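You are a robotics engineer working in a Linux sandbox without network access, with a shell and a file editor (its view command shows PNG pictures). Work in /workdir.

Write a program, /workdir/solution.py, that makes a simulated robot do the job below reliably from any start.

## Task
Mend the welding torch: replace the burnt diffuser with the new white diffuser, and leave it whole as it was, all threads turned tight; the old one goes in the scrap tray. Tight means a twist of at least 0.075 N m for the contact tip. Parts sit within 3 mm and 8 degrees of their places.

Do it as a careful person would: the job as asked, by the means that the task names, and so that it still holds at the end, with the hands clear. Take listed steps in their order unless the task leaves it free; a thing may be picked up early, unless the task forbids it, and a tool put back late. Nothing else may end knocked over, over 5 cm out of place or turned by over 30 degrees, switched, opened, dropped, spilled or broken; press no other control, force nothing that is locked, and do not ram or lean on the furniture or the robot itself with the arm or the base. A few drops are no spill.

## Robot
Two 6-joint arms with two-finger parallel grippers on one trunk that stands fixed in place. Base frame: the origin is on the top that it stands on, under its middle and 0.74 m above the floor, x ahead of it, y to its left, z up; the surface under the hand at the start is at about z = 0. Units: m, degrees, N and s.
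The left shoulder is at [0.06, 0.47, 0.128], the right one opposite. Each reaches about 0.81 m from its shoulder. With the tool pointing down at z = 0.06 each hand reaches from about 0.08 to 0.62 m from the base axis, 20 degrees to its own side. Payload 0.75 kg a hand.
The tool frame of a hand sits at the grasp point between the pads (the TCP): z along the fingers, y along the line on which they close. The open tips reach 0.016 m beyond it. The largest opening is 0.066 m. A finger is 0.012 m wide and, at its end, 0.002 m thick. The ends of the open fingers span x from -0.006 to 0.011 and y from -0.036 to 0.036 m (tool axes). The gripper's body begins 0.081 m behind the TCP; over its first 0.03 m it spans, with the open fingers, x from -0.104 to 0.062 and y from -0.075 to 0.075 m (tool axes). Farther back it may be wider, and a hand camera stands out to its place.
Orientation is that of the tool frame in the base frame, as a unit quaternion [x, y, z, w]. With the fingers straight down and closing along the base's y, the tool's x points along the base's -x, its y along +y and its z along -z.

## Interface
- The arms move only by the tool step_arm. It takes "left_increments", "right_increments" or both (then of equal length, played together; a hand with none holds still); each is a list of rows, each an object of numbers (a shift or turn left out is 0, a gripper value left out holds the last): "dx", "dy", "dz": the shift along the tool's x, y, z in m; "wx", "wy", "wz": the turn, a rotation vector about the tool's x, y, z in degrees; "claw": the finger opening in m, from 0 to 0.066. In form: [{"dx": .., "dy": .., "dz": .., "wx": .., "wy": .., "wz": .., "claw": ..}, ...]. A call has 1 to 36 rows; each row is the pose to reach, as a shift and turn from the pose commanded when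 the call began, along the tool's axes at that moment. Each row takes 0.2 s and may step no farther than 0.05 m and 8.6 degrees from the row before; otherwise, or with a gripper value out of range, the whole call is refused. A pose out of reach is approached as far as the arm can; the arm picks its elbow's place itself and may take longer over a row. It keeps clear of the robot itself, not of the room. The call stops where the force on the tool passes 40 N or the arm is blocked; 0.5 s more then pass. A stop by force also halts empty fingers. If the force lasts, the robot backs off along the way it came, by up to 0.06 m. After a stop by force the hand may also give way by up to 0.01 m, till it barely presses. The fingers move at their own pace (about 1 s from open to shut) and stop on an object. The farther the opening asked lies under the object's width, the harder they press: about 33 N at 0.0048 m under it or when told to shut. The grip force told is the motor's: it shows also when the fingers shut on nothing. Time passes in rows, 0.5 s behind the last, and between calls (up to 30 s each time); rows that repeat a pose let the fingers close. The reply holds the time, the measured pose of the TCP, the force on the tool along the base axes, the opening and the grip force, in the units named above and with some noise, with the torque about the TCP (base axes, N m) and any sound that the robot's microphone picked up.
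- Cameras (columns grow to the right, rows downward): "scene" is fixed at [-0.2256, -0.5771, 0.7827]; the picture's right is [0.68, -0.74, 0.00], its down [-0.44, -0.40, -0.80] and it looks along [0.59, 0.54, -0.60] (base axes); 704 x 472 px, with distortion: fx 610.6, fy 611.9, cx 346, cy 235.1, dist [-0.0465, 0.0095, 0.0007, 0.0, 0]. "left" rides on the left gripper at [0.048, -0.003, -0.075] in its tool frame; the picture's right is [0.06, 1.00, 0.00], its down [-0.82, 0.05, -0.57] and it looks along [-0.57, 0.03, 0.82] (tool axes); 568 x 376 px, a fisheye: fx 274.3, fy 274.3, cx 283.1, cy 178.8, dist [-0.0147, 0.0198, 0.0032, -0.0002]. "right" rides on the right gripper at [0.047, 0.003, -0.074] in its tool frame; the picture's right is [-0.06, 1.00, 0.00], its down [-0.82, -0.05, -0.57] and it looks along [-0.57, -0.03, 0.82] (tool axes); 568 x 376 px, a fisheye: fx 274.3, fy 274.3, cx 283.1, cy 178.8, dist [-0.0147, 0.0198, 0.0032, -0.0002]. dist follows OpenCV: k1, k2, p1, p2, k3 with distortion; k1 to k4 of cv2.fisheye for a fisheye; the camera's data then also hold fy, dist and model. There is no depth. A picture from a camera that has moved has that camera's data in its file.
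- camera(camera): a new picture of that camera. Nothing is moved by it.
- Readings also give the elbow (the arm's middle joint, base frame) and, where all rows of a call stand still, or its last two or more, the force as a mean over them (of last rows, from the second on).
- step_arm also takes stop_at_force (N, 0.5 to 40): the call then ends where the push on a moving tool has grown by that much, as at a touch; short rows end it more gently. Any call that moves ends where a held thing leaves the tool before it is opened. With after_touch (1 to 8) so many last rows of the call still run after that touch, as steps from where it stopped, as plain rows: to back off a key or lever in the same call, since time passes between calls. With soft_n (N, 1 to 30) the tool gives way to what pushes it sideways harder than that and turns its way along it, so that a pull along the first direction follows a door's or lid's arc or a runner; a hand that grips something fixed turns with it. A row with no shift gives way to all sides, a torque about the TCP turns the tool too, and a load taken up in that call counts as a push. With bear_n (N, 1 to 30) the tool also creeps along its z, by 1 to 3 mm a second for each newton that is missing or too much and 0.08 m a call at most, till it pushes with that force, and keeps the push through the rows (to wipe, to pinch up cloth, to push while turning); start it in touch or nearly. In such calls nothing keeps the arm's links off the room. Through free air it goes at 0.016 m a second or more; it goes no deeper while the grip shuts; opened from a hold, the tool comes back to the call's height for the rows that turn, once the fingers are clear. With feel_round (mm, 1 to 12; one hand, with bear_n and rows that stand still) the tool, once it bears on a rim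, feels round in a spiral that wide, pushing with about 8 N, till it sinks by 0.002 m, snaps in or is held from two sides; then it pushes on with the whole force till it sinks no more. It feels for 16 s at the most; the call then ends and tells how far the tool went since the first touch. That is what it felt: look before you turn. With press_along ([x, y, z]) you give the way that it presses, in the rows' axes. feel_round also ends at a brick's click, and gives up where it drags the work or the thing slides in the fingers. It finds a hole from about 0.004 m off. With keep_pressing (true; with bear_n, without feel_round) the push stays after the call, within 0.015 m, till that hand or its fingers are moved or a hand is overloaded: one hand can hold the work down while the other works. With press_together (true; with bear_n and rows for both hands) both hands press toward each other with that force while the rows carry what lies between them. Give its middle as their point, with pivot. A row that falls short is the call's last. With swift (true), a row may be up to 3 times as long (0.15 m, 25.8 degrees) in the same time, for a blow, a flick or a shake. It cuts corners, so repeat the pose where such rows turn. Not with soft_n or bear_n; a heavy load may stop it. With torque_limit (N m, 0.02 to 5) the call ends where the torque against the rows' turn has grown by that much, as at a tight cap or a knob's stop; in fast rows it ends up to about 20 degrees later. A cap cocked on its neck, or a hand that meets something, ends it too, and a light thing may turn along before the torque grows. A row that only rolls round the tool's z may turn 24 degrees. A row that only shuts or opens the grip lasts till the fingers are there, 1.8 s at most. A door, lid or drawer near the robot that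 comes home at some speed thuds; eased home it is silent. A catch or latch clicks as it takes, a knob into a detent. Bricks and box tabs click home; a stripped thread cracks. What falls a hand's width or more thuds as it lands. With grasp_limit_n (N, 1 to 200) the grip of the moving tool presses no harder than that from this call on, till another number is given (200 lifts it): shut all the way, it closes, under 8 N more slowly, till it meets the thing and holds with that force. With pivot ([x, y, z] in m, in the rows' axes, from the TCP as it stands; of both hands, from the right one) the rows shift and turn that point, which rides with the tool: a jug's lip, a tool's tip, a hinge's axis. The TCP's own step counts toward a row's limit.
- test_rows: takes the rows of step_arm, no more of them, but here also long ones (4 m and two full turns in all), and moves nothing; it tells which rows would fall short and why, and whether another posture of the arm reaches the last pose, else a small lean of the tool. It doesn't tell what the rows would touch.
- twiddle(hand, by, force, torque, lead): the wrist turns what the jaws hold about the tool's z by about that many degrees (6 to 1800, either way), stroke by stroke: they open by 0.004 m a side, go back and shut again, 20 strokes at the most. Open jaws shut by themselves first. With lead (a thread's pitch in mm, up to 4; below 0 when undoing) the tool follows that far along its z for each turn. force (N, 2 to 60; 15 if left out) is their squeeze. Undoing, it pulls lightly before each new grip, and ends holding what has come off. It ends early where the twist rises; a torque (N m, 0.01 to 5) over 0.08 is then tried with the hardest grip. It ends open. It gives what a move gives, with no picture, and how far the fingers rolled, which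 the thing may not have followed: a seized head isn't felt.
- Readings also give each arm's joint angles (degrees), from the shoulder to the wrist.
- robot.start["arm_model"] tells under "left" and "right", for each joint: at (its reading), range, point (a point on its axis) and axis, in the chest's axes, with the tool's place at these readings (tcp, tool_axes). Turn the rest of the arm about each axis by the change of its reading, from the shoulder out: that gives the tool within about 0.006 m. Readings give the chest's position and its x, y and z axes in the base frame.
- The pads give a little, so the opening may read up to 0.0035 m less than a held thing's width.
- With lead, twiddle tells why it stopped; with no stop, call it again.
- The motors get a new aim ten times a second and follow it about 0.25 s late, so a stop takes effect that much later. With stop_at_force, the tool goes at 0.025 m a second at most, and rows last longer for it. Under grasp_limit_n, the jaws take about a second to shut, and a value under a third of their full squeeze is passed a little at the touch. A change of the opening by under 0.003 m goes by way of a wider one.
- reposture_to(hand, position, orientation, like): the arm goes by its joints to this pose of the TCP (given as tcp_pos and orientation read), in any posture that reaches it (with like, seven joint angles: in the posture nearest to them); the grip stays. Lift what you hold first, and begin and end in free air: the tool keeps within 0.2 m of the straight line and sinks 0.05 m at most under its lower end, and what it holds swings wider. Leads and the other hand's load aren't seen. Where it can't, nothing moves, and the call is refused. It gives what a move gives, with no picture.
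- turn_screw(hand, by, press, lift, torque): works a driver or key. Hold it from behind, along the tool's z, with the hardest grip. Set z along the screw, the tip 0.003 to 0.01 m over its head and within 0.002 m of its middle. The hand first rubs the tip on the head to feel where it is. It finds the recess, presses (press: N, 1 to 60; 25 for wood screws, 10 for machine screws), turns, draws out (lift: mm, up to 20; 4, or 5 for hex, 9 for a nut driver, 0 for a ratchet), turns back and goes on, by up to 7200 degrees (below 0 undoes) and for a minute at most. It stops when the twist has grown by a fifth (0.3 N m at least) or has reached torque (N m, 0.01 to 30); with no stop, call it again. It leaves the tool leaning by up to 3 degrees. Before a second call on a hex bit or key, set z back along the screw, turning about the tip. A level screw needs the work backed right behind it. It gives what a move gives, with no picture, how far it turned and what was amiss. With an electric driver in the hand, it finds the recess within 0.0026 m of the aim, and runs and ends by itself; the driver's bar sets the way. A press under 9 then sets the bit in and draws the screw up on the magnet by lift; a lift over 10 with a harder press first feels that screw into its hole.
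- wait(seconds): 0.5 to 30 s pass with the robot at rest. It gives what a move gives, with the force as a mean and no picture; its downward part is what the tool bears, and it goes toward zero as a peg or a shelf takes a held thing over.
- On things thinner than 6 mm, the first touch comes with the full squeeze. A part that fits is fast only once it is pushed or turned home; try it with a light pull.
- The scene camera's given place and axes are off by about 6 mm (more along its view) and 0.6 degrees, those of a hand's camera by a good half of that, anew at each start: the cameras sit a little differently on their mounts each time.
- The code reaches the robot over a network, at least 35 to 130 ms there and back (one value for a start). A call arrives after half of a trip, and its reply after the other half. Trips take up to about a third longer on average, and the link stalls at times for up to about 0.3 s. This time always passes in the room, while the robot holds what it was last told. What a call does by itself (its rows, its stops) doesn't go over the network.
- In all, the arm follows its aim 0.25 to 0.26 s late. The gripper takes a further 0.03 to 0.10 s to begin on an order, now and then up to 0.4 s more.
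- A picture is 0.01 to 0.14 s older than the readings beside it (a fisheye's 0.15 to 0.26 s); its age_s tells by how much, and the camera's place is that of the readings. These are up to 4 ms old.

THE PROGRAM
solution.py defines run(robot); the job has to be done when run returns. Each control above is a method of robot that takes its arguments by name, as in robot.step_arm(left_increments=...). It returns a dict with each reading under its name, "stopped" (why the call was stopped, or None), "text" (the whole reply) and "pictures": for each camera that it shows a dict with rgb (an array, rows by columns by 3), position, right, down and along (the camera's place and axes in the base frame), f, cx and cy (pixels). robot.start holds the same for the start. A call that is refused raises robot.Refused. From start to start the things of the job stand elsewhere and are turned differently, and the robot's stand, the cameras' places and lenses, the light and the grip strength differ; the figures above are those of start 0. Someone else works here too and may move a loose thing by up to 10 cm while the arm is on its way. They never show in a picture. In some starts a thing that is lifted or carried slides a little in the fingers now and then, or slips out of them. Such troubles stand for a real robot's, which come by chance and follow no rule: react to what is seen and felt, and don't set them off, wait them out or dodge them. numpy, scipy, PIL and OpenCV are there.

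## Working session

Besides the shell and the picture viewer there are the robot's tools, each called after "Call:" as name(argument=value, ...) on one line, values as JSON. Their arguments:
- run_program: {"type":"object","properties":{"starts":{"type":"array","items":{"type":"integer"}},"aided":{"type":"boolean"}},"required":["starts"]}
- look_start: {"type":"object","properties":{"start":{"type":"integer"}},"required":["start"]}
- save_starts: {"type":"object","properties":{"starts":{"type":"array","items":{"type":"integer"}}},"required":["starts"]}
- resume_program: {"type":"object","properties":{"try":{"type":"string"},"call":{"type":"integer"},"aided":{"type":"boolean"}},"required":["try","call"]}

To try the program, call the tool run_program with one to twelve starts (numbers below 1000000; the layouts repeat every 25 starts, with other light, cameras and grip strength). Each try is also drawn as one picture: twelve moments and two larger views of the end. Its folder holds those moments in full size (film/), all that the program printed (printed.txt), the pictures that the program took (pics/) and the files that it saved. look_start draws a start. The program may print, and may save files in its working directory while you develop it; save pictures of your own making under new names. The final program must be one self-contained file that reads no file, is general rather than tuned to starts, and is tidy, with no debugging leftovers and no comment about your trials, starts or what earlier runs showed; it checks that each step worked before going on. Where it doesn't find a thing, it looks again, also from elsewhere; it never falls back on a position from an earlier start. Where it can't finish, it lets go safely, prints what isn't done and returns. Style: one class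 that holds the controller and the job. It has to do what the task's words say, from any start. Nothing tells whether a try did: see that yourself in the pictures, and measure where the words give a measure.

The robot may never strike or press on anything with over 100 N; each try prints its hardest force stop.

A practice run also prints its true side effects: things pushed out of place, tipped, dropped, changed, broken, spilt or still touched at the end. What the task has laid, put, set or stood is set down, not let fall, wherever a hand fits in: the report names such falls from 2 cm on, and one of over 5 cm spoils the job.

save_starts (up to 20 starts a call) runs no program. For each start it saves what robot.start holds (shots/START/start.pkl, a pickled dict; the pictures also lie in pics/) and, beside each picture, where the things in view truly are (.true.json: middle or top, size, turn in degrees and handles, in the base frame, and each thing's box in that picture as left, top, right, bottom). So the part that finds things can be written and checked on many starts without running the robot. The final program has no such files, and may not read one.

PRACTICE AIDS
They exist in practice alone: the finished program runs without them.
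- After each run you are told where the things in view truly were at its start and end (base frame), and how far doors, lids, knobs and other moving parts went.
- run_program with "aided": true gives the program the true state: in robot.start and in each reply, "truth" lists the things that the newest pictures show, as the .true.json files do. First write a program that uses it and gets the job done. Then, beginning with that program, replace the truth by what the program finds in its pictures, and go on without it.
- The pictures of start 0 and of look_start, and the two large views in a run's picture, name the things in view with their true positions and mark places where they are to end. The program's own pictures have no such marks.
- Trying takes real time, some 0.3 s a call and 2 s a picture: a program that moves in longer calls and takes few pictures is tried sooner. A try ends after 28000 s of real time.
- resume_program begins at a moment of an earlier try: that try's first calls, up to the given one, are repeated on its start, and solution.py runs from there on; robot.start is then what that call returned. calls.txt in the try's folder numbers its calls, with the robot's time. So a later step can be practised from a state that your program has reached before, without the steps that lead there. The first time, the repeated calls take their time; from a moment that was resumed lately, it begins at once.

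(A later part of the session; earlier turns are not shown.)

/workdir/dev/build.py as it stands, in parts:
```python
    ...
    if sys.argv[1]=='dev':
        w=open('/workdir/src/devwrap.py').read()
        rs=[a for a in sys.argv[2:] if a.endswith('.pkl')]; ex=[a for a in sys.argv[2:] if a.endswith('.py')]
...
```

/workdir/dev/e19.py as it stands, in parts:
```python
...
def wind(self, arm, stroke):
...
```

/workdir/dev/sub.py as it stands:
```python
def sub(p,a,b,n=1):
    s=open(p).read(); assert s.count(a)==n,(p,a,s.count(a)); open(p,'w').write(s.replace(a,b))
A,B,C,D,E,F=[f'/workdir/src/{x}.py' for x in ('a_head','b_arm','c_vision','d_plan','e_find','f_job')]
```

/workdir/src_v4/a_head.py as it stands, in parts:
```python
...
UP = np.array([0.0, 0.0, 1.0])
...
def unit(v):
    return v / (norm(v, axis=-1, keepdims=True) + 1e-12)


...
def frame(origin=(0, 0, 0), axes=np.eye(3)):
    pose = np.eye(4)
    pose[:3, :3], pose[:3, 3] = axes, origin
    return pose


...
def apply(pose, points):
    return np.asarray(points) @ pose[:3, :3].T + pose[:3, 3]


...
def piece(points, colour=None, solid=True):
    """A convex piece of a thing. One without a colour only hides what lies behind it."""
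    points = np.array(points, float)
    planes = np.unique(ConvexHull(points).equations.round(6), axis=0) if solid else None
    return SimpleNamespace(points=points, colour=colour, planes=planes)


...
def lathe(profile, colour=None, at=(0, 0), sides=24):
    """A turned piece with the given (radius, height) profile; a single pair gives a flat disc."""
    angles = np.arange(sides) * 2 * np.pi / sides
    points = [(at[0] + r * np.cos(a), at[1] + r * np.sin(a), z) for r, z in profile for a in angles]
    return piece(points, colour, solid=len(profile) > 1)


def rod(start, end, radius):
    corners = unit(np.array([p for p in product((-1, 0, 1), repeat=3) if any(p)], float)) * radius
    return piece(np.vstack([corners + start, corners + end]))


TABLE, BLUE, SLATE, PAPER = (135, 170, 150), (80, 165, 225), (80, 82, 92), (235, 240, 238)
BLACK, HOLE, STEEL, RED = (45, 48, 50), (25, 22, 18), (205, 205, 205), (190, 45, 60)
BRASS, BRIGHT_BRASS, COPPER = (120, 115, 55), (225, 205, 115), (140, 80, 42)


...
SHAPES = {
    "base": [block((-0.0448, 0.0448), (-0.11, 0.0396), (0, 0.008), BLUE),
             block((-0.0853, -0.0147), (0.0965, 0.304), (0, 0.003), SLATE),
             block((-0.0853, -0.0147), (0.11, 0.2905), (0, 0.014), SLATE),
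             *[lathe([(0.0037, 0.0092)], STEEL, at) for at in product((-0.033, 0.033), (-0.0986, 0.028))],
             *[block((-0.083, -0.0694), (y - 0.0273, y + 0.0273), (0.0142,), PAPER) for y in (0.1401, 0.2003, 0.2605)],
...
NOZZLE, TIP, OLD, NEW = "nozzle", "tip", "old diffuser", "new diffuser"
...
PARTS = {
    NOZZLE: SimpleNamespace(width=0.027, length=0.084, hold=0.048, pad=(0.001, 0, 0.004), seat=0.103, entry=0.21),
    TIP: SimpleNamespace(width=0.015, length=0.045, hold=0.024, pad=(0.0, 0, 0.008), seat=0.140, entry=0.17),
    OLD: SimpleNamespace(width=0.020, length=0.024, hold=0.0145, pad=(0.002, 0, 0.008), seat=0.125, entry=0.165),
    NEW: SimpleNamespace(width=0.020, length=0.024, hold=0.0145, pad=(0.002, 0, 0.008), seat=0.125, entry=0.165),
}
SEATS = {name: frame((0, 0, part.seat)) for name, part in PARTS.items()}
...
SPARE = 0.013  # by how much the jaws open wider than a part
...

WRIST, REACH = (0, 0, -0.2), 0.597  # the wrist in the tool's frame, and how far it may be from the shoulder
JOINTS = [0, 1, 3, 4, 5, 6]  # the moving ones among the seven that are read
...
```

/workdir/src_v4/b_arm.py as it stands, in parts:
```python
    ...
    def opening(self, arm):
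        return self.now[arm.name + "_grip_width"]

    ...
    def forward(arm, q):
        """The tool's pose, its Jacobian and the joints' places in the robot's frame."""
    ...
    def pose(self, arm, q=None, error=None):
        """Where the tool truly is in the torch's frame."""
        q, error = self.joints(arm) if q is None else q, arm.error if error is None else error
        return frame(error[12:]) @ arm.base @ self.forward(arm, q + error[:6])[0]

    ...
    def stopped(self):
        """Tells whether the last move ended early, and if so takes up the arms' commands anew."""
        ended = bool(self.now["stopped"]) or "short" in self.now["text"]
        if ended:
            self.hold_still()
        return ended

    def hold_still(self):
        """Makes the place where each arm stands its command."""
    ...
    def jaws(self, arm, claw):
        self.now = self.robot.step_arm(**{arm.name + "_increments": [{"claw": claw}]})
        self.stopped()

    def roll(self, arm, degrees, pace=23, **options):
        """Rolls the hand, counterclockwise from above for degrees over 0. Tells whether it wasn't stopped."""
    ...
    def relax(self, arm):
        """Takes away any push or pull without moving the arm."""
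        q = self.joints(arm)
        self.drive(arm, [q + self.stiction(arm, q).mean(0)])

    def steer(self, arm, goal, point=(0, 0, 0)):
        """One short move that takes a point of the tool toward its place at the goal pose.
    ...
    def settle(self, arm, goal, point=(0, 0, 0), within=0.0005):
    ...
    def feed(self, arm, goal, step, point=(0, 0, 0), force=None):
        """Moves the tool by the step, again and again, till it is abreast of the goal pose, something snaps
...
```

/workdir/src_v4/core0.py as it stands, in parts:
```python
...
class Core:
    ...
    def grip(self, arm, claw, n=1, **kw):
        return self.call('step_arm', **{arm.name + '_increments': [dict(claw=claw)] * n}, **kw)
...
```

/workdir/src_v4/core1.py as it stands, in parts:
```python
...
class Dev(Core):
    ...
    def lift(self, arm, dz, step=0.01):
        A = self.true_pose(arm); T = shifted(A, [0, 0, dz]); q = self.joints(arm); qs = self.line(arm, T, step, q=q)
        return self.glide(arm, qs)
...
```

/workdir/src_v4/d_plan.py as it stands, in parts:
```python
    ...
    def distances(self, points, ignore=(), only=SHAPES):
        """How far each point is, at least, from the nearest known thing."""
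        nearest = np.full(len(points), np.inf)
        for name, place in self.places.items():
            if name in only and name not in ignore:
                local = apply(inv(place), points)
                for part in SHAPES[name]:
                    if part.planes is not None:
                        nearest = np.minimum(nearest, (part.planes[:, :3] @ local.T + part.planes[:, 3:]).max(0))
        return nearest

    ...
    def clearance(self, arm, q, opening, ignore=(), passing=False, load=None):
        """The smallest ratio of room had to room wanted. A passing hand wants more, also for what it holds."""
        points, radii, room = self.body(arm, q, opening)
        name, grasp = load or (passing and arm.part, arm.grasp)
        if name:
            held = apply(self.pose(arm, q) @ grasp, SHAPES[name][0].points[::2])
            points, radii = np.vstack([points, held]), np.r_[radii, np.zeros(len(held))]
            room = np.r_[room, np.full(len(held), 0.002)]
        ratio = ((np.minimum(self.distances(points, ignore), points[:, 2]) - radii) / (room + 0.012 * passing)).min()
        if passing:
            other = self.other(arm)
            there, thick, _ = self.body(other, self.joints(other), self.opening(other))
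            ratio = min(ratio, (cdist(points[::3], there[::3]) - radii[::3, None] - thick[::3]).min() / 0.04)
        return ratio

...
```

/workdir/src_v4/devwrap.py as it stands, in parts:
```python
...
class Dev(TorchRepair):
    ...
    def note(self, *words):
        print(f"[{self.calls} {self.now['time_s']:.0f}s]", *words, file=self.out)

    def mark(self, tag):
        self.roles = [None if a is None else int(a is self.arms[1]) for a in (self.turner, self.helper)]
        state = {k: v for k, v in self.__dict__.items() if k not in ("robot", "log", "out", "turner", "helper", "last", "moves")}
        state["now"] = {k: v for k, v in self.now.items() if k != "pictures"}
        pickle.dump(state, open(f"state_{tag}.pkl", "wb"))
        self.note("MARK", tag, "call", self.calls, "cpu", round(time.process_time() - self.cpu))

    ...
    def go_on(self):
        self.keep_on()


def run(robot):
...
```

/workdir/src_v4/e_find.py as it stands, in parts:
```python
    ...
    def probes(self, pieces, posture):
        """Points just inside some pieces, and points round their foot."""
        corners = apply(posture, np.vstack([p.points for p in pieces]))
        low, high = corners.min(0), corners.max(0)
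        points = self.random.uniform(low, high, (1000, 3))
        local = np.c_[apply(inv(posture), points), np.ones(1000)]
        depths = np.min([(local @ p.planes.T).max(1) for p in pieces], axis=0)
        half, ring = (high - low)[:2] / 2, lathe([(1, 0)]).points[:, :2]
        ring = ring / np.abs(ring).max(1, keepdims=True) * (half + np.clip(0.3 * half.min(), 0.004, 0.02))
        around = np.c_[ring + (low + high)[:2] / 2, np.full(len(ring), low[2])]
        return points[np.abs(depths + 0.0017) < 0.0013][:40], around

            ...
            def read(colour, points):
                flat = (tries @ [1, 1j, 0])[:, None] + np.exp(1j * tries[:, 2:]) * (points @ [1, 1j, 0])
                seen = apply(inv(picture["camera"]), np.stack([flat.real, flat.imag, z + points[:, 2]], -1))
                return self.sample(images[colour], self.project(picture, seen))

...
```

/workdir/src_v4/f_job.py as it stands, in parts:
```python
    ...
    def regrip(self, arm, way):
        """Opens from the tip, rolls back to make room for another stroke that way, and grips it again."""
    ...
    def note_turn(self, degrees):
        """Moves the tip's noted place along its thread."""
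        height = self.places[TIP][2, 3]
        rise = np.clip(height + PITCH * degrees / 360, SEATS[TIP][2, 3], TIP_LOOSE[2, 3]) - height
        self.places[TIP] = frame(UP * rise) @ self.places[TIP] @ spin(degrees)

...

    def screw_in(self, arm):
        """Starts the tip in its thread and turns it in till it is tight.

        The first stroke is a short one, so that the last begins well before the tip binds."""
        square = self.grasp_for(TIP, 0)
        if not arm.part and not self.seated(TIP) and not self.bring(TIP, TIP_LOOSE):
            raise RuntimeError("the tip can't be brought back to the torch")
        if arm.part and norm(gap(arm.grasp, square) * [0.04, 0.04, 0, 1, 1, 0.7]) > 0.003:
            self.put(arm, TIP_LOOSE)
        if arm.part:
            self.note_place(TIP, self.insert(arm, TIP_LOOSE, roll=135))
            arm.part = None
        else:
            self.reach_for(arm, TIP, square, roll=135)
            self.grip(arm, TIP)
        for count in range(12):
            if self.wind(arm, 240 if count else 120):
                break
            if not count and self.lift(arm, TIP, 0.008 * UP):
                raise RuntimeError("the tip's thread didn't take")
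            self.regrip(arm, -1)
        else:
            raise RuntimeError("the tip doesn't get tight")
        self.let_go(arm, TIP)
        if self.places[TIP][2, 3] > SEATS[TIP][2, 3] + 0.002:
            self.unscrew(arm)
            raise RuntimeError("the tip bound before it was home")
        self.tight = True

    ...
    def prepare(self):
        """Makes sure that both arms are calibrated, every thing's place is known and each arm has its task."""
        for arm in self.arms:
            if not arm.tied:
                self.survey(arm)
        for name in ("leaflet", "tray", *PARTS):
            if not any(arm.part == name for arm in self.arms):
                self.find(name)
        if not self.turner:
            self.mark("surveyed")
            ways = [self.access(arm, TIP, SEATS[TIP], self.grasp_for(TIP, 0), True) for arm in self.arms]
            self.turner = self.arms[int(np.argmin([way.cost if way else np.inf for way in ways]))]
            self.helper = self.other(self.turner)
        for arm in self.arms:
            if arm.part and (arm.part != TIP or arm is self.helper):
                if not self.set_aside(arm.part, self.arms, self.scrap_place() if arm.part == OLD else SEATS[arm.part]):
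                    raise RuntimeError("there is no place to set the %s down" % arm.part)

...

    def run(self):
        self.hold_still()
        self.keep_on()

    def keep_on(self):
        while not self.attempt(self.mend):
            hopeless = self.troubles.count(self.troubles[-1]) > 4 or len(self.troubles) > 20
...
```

```bash
cd /workdir && cat src/c_vision.py
```

```text
    # ---- Seeing ----

    @staticmethod
    def project(picture, points):
        """Where points given in a hand camera's frame show in its fisheye picture."""
        k = picture["dist"]
        off_axis = np.hypot(points[..., 0], points[..., 1]) + 1e-12
        angle = np.arctan2(off_axis, points[..., 2])
        square = np.minimum(angle ** 2, 2.0)
        scale = angle * (1 + square * (k[0] + square * (k[1] + square * (k[2] + square * k[3])))) / off_axis
        return points[..., :2] * scale[..., None] * [picture["f"], picture["fy"]] + [picture["cx"], picture["cy"]]

    @staticmethod
    def sample(image, pixels):
        flat = pixels.reshape(len(pixels), -1, 2).astype(np.float32)
        values = cv2.remap(image, flat, None, cv2.INTER_LINEAR, borderMode=cv2.BORDER_REPLICATE)
        return values.reshape(pixels.shape[:-1] + image.shape[2:])

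    def develop(self, arm, picture):
        """Adds to a picture a smoothed copy and a mask of what the fingers and the lens's rim hide."""
        picture = dict(picture, smooth=cv2.GaussianBlur(picture["rgb"].astype(np.float32), (0, 0), 0.6))
        rows, columns = np.indices(picture["rgb"].shape[:2])
        hidden = np.uint8((np.hypot(columns - picture["cx"], rows - picture["cy"]) > 290) | (rows > 350))
        half = self.now[arm.name + "_grip_width"] / 2
        for side in (-1, 1):
            points = apply(inv(self.mount(arm)), (FINGER.reshape(-1, 3) + [0, half, 0]) * [1, side, 1])
            cv2.fillConvexPoly(hidden, cv2.convexHull(np.int32(self.project(picture, points).round())), 1)
        picture["hidden"] = cv2.dilate(hidden, np.ones((5, 5), np.uint8)) > 0
        return picture

    @staticmethod
    def silhouette(points, eye):
        """Evenly spaced points round a convex piece's outline as seen from the eye."""
        ahead = unit(unit(points - eye).mean(0))
        across = unit(np.cross(ahead, [0.3, 0.8, 0.1]))
        flat = (points - eye) @ np.c_[across, np.cross(ahead, across)]
        flat /= np.maximum((points - eye) @ ahead, 1e-3)[:, None]
        corners = cv2.convexHull(np.float32(flat), returnPoints=False)[:, 0]
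        loop = points[np.r_[corners, corners[0]]]
        along = np.r_[0, np.cumsum(norm(np.diff(unit(loop - eye), axis=0), axis=1))]
        steps = np.linspace(0, along[-1], max(20, int(along[-1] / 0.014)), endpoint=False)
        return np.array([np.interp(steps, along, loop[:, i]) for i in range(3)]).T

    def draw(self, picture, things):
        """Paints the things, given as in_view lists them.

        Gives an image of piece numbers (0 is the table) and the pieces with their outlines."""
        numbers = np.zeros(picture["hidden"].shape, np.uint8)
        drawn = [SimpleNamespace(name="table", colour=TABLE)]
        for name, pieces, pose in things:
            eye = inv(pose)[:3, 3]
            for part in sorted(pieces, key=lambda p: -round(np.abs(p.points[:, 2] - eye[2]).min(), 5)
                               * (not p.points[:, 2].min() < eye[2] < p.points[:, 2].max())):
                points = self.silhouette(part.points, eye)
                seen = apply(pose, points)
                if unit(seen.mean(0))[2] > 0:
                    pixels = self.project(picture, seen)
                    cv2.fillPoly(numbers, [np.int32((pixels * 16).round())], len(drawn), shift=4)
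                    drawn.append(SimpleNamespace(name=name, colour=part.colour, points=points, pixels=pixels))
        return numbers, drawn

    def expected_edges(self, picture, things, wanted):
        """The outline points that should show of the wanted things, given as {name: pose to list it at}.

        Each row holds a point, the way out in the picture, the colour step, and the piece's width."""
        numbers, drawn = self.draw(picture, things)
        colours = np.array([PAPER if d.name == "leaflet" else d.colour or [np.nan] * 3 for d in drawn], float)
        size = np.array(numbers.shape[::-1])
        edges = [np.zeros((0, 9))]
        for number, d in enumerate(drawn):
            if d.name not in wanted or d.colour is None:
                continue
            along = np.roll(d.pixels, -1, 0) - np.roll(d.pixels, 1, 0)
            outward = unit(along[:, ::-1] * [1, -1])
            inner, outer = (tuple(np.clip((d.pixels + outward * s).round(), 0, size - 1).astype(int).T[::-1])
                            for s in (-1.0, 1.6))
            step = colours[number] - colours[numbers[outer]]
            step -= 0.6 * step.mean(1, keepdims=True)
            shows = (numbers[inner] == number) & (numbers[outer] < number) & (norm(step, axis=1) > 20)
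            shows &= ~picture["hidden"][outer] & (d.pixels > 3).all(1) & (d.pixels < size - 4).all(1)
            width = 8 * cv2.contourArea(np.float32(d.pixels)) / norm(along, axis=1).sum()
            edges.append(np.c_[apply(wanted[d.name], d.points), outward, unit(step), np.full(len(step), width)][shows])
        return np.vstack(edges)

    def fit(self, picture, edges_at, view, spread):
        """Finds the change x, of covariance `spread`, at which the expected edges meet the picture's.

        view(x) takes the edges' points into the camera's frame and edges_at(x) lists the edges.
        Gives x, its covariance, the expected edges and which of them were met."""
        def pixels(x, edges):
            return self.project(picture, apply(view(x), edges[:, :3]))

        def slopes(x, edges):
            at = pixels(x, edges)
            return at, np.stack([(pixels(x + 1e-5 * e, edges) - at) / 1e-5 for e in np.eye(len(x))], -1)

        def tone(at, edges):
            return np.einsum("e...c,ec->e...", self.sample(picture["smooth"], at), edges[:, 5:8])

        x, prior, root = np.zeros(len(spread)), inv(spread), np.linalg.cholesky(spread)
        for scale, apart in ((1.3, 3.0), (0.3, 1.5)):
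            edges = edges_at(x)
            if len(edges) < 12:
                return x, spread, edges, np.zeros(len(edges), bool)
            edges = edges[::1 + len(edges) // 250]
            at, slope = slopes(x, edges)
            tries = np.vstack([0 * x, self.random.normal(size=(3000, len(x))) @ root.T * scale])
            moved, out = at[:, None] + (slope @ tries.T).transpose(0, 2, 1), edges[:, None, 3:5] * apart
            score = np.clip(tone(moved - out, edges) - tone(moved + out, edges), 0, 30).mean(0)
            x = x + tries[np.argmax(score - 0.1 * ((x + tries) @ prior * (x + tries)).sum(1))]
        for reach in (7, 5, 3, 2, 2):
            edges = edges_at(x)
            edges = edges[edges[:, 8] > reach]
            if len(edges) < 12:
                return x, spread, edges, np.zeros(len(edges), bool)
            at, slope = slopes(x, edges)
            slope = np.einsum("eix,ei->ex", slope, edges[:, 3:5])
            offsets = np.arange(-reach - 1, reach + 1.1, 0.5)
            profile = tone(at[:, None] + edges[:, None, 3:5] * offsets[:, None], edges)
            fall = profile[:, :-2] - profile[:, 2:]
            crests = fall[:, 1:-1] * (fall[:, 1:-1] >= np.maximum(fall[:, :-2], fall[:, 2:]))
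            peak = np.argmax(crests * np.exp(-0.5 * (offsets[2:-2] / reach) ** 2), 1)
            before, best, after = (fall[np.arange(len(edges)), peak + i] for i in range(3))
            found = (best > 4) & (best >= before) & (best >= after)
            miss = offsets[2 + peak] + 0.25 * (before - after) / np.minimum(before - 2 * best + after, -1e-6)
            change = 0 * x
            for width in (1.0, 0.6, 0.4, 0.3, 0.3):
                weight = found / (1 + ((slope @ change - miss) / (width * reach)) ** 2) ** 1.5 / (0.5 * reach) ** 2
                information = prior + (slope.T * weight) @ slope
                change = np.linalg.solve(information, (slope.T * weight) @ miss - prior @ x)
            x = x + change
        return x, inv(information), edges, found & (np.abs(slope @ change - miss) < 1)

    def in_view(self, camera, **supposed):
        """The known things' names, pieces and poses in a camera's frame, from back to front."""
        places = dict(self.places, **{arm.part: self.pose(arm) @ arm.grasp for arm in self.arms if arm.part})
        places.update(supposed)
        depth = {"leaflet": -3, "tray": -2, "base": -1, "torch": 0.1}
        shown = [name for name in places if places[name] is not None]
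        shown.sort(key=lambda name: depth.get(name) or apply(places[name], UP * PARTS[name].length)[2])
        return [(name, shape(name, places[name]), inv(camera) @ places[name]) for name in shown]

    @staticmethod
    def correct(arm, slope, change, left):
        """Updates an arm's error estimate from what was learnt about some functions of it."""
        spread = slope @ arm.covariance @ slope.T
        gain = arm.covariance @ slope.T @ inv(spread)
        arm.error, arm.covariance = arm.error + gain @ change, arm.covariance - gain @ (spread - left) @ gain.T

    def calibrate(self, arm, picture):
        """Finds from the fingers' outlines how the camera sits on the hand."""
        def view(x):
            return inv(self.mount(arm, arm.error + slope.T @ x))

        def edges_at(x):
            edges = []
            for side in (-1, 1):
                ends = (FINGER_EDGES + [0, self.opening(arm) / 2, 0]) * [1, side, 1]
                middle = self.project(picture, apply(view(x), ends.mean((0, 1))))
                for (start, end), count in zip(ends, (22, 8, 18)):
                    points = np.linspace(start, end, count)
                    pixels = self.project(picture, apply(view(x), points))
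                    outward = unit(np.gradient(pixels, axis=0)[:, ::-1] * [1, -1])
                    outward *= np.sign(((pixels - middle) * outward).sum())
                    edges.append(np.c_[points, outward, np.full((count, 4), [-0.58, -0.58, -0.58, 20])][1:-1])
            return np.vstack(edges)

        slope = np.eye(15)[6:12]
        x, left, _, met = self.fit(picture, edges_at, view, slope @ arm.covariance @ slope.T)
        self.note("calibrate", arm.name, met.sum(), len(met), np.degrees(x[:3]).round(2), (x[3:] * 1e3).round(1))
        if met.mean() > SEEN:
            self.correct(arm, slope, x, left)
        return met.mean() > SEEN

    def camera_slope(self, arm):
        """How the camera's pose, in its own frame, changes with the arm's errors."""
        q = self.joints(arm)
        changes = [inv(self.camera(arm, q)) @ self.camera(arm, q, arm.error + 1e-4 * e) for e in np.eye(15)]
        return np.array([np.r_[rotvec(change), change[:3, 3]] / 1e-4 for change in changes]).T

    def refine(self, arm, picture, with_head=False):
        """Corrects the arm's error estimate from the way that the fixture shows. Tells whether it could.

        The flat base tells little of the camera's tilt, so that is sought anew where the torch's head doesn't fit."""
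        def fit_from(start, spread):
            def edges_at(x):
                seen_from = camera @ nudge(start + x)
                held = {arm.part: seen_from @ inv(self.mount(arm)) @ arm.grasp} if arm.part else {}
                return self.expected_edges(picture, self.in_view(seen_from, **held), fixed)

            x, left, edges, met = self.fit(picture, edges_at, lambda x: inv(camera @ nudge(start + x)), spread)
            self.note("refine", arm.name, met.sum(), len(met), met[edges[:, 2] > 0.08].sum(), (edges[:, 2] > 0.08).sum(),
                      np.degrees((start + x)[:3]).round(2), ((start + x)[3:] * 1e3).round(1))
            return SimpleNamespace(x=start + x, left=left, met=met, head=met[edges[:, 2] > 0.08])

        camera, slope = self.camera(arm), self.camera_slope(arm)
        fixed = {name: self.places[name] for name in ("base", "torch", *filter(self.home, (NOZZLE, TIP, OLD)))}
        spread = slope @ arm.covariance @ slope.T
        best = fit_from(np.zeros(6), spread)
        for tilt in (0.05, 0.03):
            if len(best.head) > 40 and best.head.mean() < 0.55:
                about_foot = np.vstack([np.eye(3), np.cross(apply(inv(camera), (0, -0.03, 0)), np.eye(3)).T]) * tilt
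                other = fit_from(best.x, about_foot @ about_foot.T + np.diag([1e-6] * 6))
                best = other if other.met.sum() > best.met.sum() + 15 else best
        good = best.met.sum() >= max(25, SEEN * len(best.met))
        good = good and (not with_head or best.head.sum() >= max(25, 0.55 * len(best.head)))
        if good:  # in two steps, since the slope changes on the way
            self.correct(arm, slope, best.x, spread)
            rest = inv(self.camera(arm)) @ camera @ nudge(best.x)
            self.correct(arm, self.camera_slope(arm), np.r_[rotvec(rest), rest[:3, 3]], best.left)
        return good

    def locate(self, picture, name, place, about, doubt):
        """Fits a part's outline near a supposed place, letting it turn and shift in the frame `about` by
        the six standard deviations in doubt. Gives the place and the share of its outline that was found."""
        def moved(x):
            return about @ nudge(x) @ inv(about) @ place

        def edges_at(x):
            return self.expected_edges(picture, self.in_view(picture["camera"], **{name: moved(x)}), {name: STILL})

        x, _, _, met = self.fit(
            picture, edges_at, lambda x: inv(picture["camera"]) @ moved(x), np.diag(np.square(doubt) + 1e-10))
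        self.note("locate", name, met.sum(), len(met), np.degrees(x[:3]).round(1), (x[3:] * 1e3).round(1))
        return moved(x), met.sum() / (len(met) + 5)

    def locate_along(self, picture, name, place, travel, tipping=0.004, turning=0.0):
        """The best fit of a part that may have slid along its own axis by up to a distance."""
        places = [place @ frame(UP * z) for z in np.linspace(0, travel, 2 + int(abs(travel) / 0.005))]
        fits = [self.locate(picture, name, p, p, (tipping, tipping, turning, 0.0006, 0.0006, 0.003)) for p in places]
        return max(fits, key=lambda fit: fit[1])

    def follow_grasp(self, arm, picture):
        """Corrects the held part's place in the hand where the picture clearly shows that it has slid."""
        name, pose = arm.part, self.pose(arm)
        place = pose @ arm.grasp
        _, kept = self.locate(picture, name, place, place, (0.008, 0.008, 0, 0.0008, 0.0008, 0.0008))
        if kept < 0.7:
            overhang = PARTS[name].length - apply(inv(arm.grasp), PARTS[name].pad)[2]
            slid, share = self.locate_along(picture, name, place, -overhang)
            if share > max(0.7, kept + 0.25):
                arm.grasp = inv(pose) @ slid
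                self.note("GRASP changed", name, round(share, 2), round(kept, 2), (arm.grasp[:3, 3] * 1e3).round(1))
```

```bash
cd /workdir && python3 - <<'E'
exec(open('dev/sub.py').read())
sub(A,'''def rod(start, end, radius):
    corners = unit(np.array([p for p in product((-1, 0, 1), repeat=3) if any(p)], float)) * radius
    return piece(np.vstack([corners + start, corners + end]))
''','''def rod(start, end, radius):
    corners = unit(np.array([p for p in product((-1, 0, 1), repeat=3) if any(p)], float)) * radius
    return piece(np.vstack([corners + start, corners + end]))


def outside(pieces, points):
    """How far each point is, at least, from the nearest of the solid pieces."""
    return np.min([(p.planes[:, :3] @ points.T + p.planes[:, 3:]).max(0) for p in pieces if p.planes is not None], 0)
''')
sub(D,'''                local = apply(inv(place), points)
                for part in SHAPES[name]:
                    if part.planes is not None:
                        nearest = np.minimum(nearest, (part.planes[:, :3] @ local.T + part.planes[:, 3:]).max(0))
''','''                nearest = np.minimum(nearest, outside(SHAPES[name], apply(inv(place), points)))
''')
sub(E,'''        local = np.c_[apply(inv(posture), points), np.ones(1000)]
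        depths = np.min([(local @ p.planes.T).max(1) for p in pieces], axis=0)
''','''        depths = outside(pieces, apply(inv(posture), points))
''')
sub(D,'''        ratio = ((np.minimum(self.distances(points, ignore), points[:, 2]) - radii) / (room + 0.012 * passing)).min()
''','''        nearest = np.minimum(self.distances(points, ignore), points[:, 2])
        in_tool = apply(inv(self.pose(arm, q)), points)
        for angles in (q + arm.error[:6], q):  # the robot itself guards its trunk by the angles as they are read
            nearest = np.minimum(nearest, outside(TRUNK, apply(self.forward(arm, angles)[0], in_tool)))
        ratio = ((nearest - radii) / (room + 0.012 * passing)).min()
''')
sub(A,'''WRIST, REACH = ''','''TRUNK = [lathe([(0.053, 0), (0.053, 0.05), (0.037, 0.11)], sides=12), rod((0, 0, 0.08), (-0.18, 0, 0.63), 0.024)]
WRIST, REACH = ''')
sub(F,'''    def run(self):
        self.hold_still()
        self.keep_on()

    def keep_on(self):
''','''    def run(self):
''')
sub(F,'''        for arm in self.arms:
            if not arm.tied:
''','''        self.hold_still()
        for arm in self.arms:
            if not arm.tied:
''')
sub(F,'''    def screw_in(self, arm):
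        """Starts the tip in its thread and turns it in till it is tight.

        The first stroke is a short one, so that the last begins well before the tip binds."""
''','''    def centre_diffuser(self, arm):
        """Pinches the diffuser from two sides, each time lined up by a grip on the tip, which it ends with."""
        for turn in (90, -90):
            self.roll(arm, turn)
            self.note_turn(turn)
            self.relax(arm)
            held = self.pose(arm)
            lowered = frame(UP * (SEATS[NEW][2, 3] + PARTS[NEW].hold - apply(held, PARTS[NEW].pad)[2])) @ held
            self.jaws(arm, PARTS[NEW].width + SPARE)
            self.feed(arm, lowered, -0.012 * UP)
            for _ in range(12):
                self.note("   line up", (apply(inv(lowered) @ self.pose(arm), PARTS[NEW].pad) * 1e3).round(2))
                if abs(apply(inv(lowered) @ self.pose(arm), PARTS[NEW].pad)[1]) < 0.00015:
                    break
                self.steer(arm, lowered, PARTS[NEW].pad)
            self.jaws(arm, PARTS[NEW].width - 0.003)
            self.note("pinch", self.opening(arm), (apply(inv(lowered) @ self.pose(arm), PARTS[NEW].pad) * 1e3).round(2))
            self.jaws(arm, PARTS[NEW].width + SPARE)
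            self.feed(arm, held, 0.012 * UP)
            self.settle(arm, held, PARTS[TIP].pad, 0.001)
            self.grip(arm, TIP)

    def tighten(self, arm):
        """Turns the gripped tip in till it is tight.

        The first stroke is a short one, so that the last begins well before the tip binds. A diffuser that
        sits off centre lets the tip run on past its seat, so it is centred on the way, and again if need be."""
        for count in range(14):
            tight = self.wind(arm, 240 if count else 120)
            overrun = tight and self.places[TIP][2, 3] < SEATS[TIP][2, 3] + 0.0003 and count < 9
            if tight and not overrun:
                return
            if not tight and not count and self.lift(arm, TIP, 0.008 * UP):
                raise RuntimeError("the tip's thread didn't take")
            if overrun:
                self.regrip(arm, 1)
                self.roll(arm, 120)
                self.note_turn(120)
            if overrun or count == 4:
                self.mark("centre")
                self.centre_diffuser(arm)
            self.regrip(arm, -1)
        raise RuntimeError("the tip doesn't get tight")

    def screw_in(self, arm):
        """Starts the tip in its thread and turns it in till it is tight."""
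''')
sub(F,'''        for count in range(12):
            if self.wind(arm, 240 if count else 120):
                break
            if not count and self.lift(arm, TIP, 0.008 * UP):
                raise RuntimeError("the tip's thread didn't take")
            self.regrip(arm, -1)
        else:
            raise RuntimeError("the tip doesn't get tight")
''','''        self.tighten(arm)
''')
sub('src/devwrap.py','self.keep_on()','self.run()')
E
python3 dev/build.py dev; timeout 500 python3 dev/mock.py 0 11 21 2>&1 | cut -c1-400
```

```text
1669 lines
0 ok  sim 671s calls 460 pics 31 cpu 36 worst 0.40 [ 0.045 -0.022  0.05 ] | new l 33 3.52;noz l 0 0.01;old r 42 1.14;new r 42 1.03
11 ok  sim 623s calls 426 pics 28 cpu 14 worst 0.88 [0.    0.001 0.148] | noz l 0 0.01;old r 15 0.39;new r 15 0.28
21 ok  sim 685s calls 481 pics 31 cpu 16 worst 0.97 [ 0.    -0.     0.148] | new l 0 0.04;noz l 0 0.04;old r 25 0.71;new r 25 0.44
```

```bash
cd /workdir && ls && wc -l src/*.py solution.py
```

```text
dev
final_v1.py
pics
runs
shots
solution.py
src
src_v1
src_v2
src_v3
src_v4
start0
v
   229 src/a_head.py
   294 src/b_arm.py
   243 src/c_vision.py
   201 src/core0.py
    70 src/core1.py
   133 src/d_plan.py
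   100 src/devwrap.py
   226 src/e_find.py
   443 src/f_job.py
     4 src/z_tail.py
  1668 solution.py
  3611 total
```

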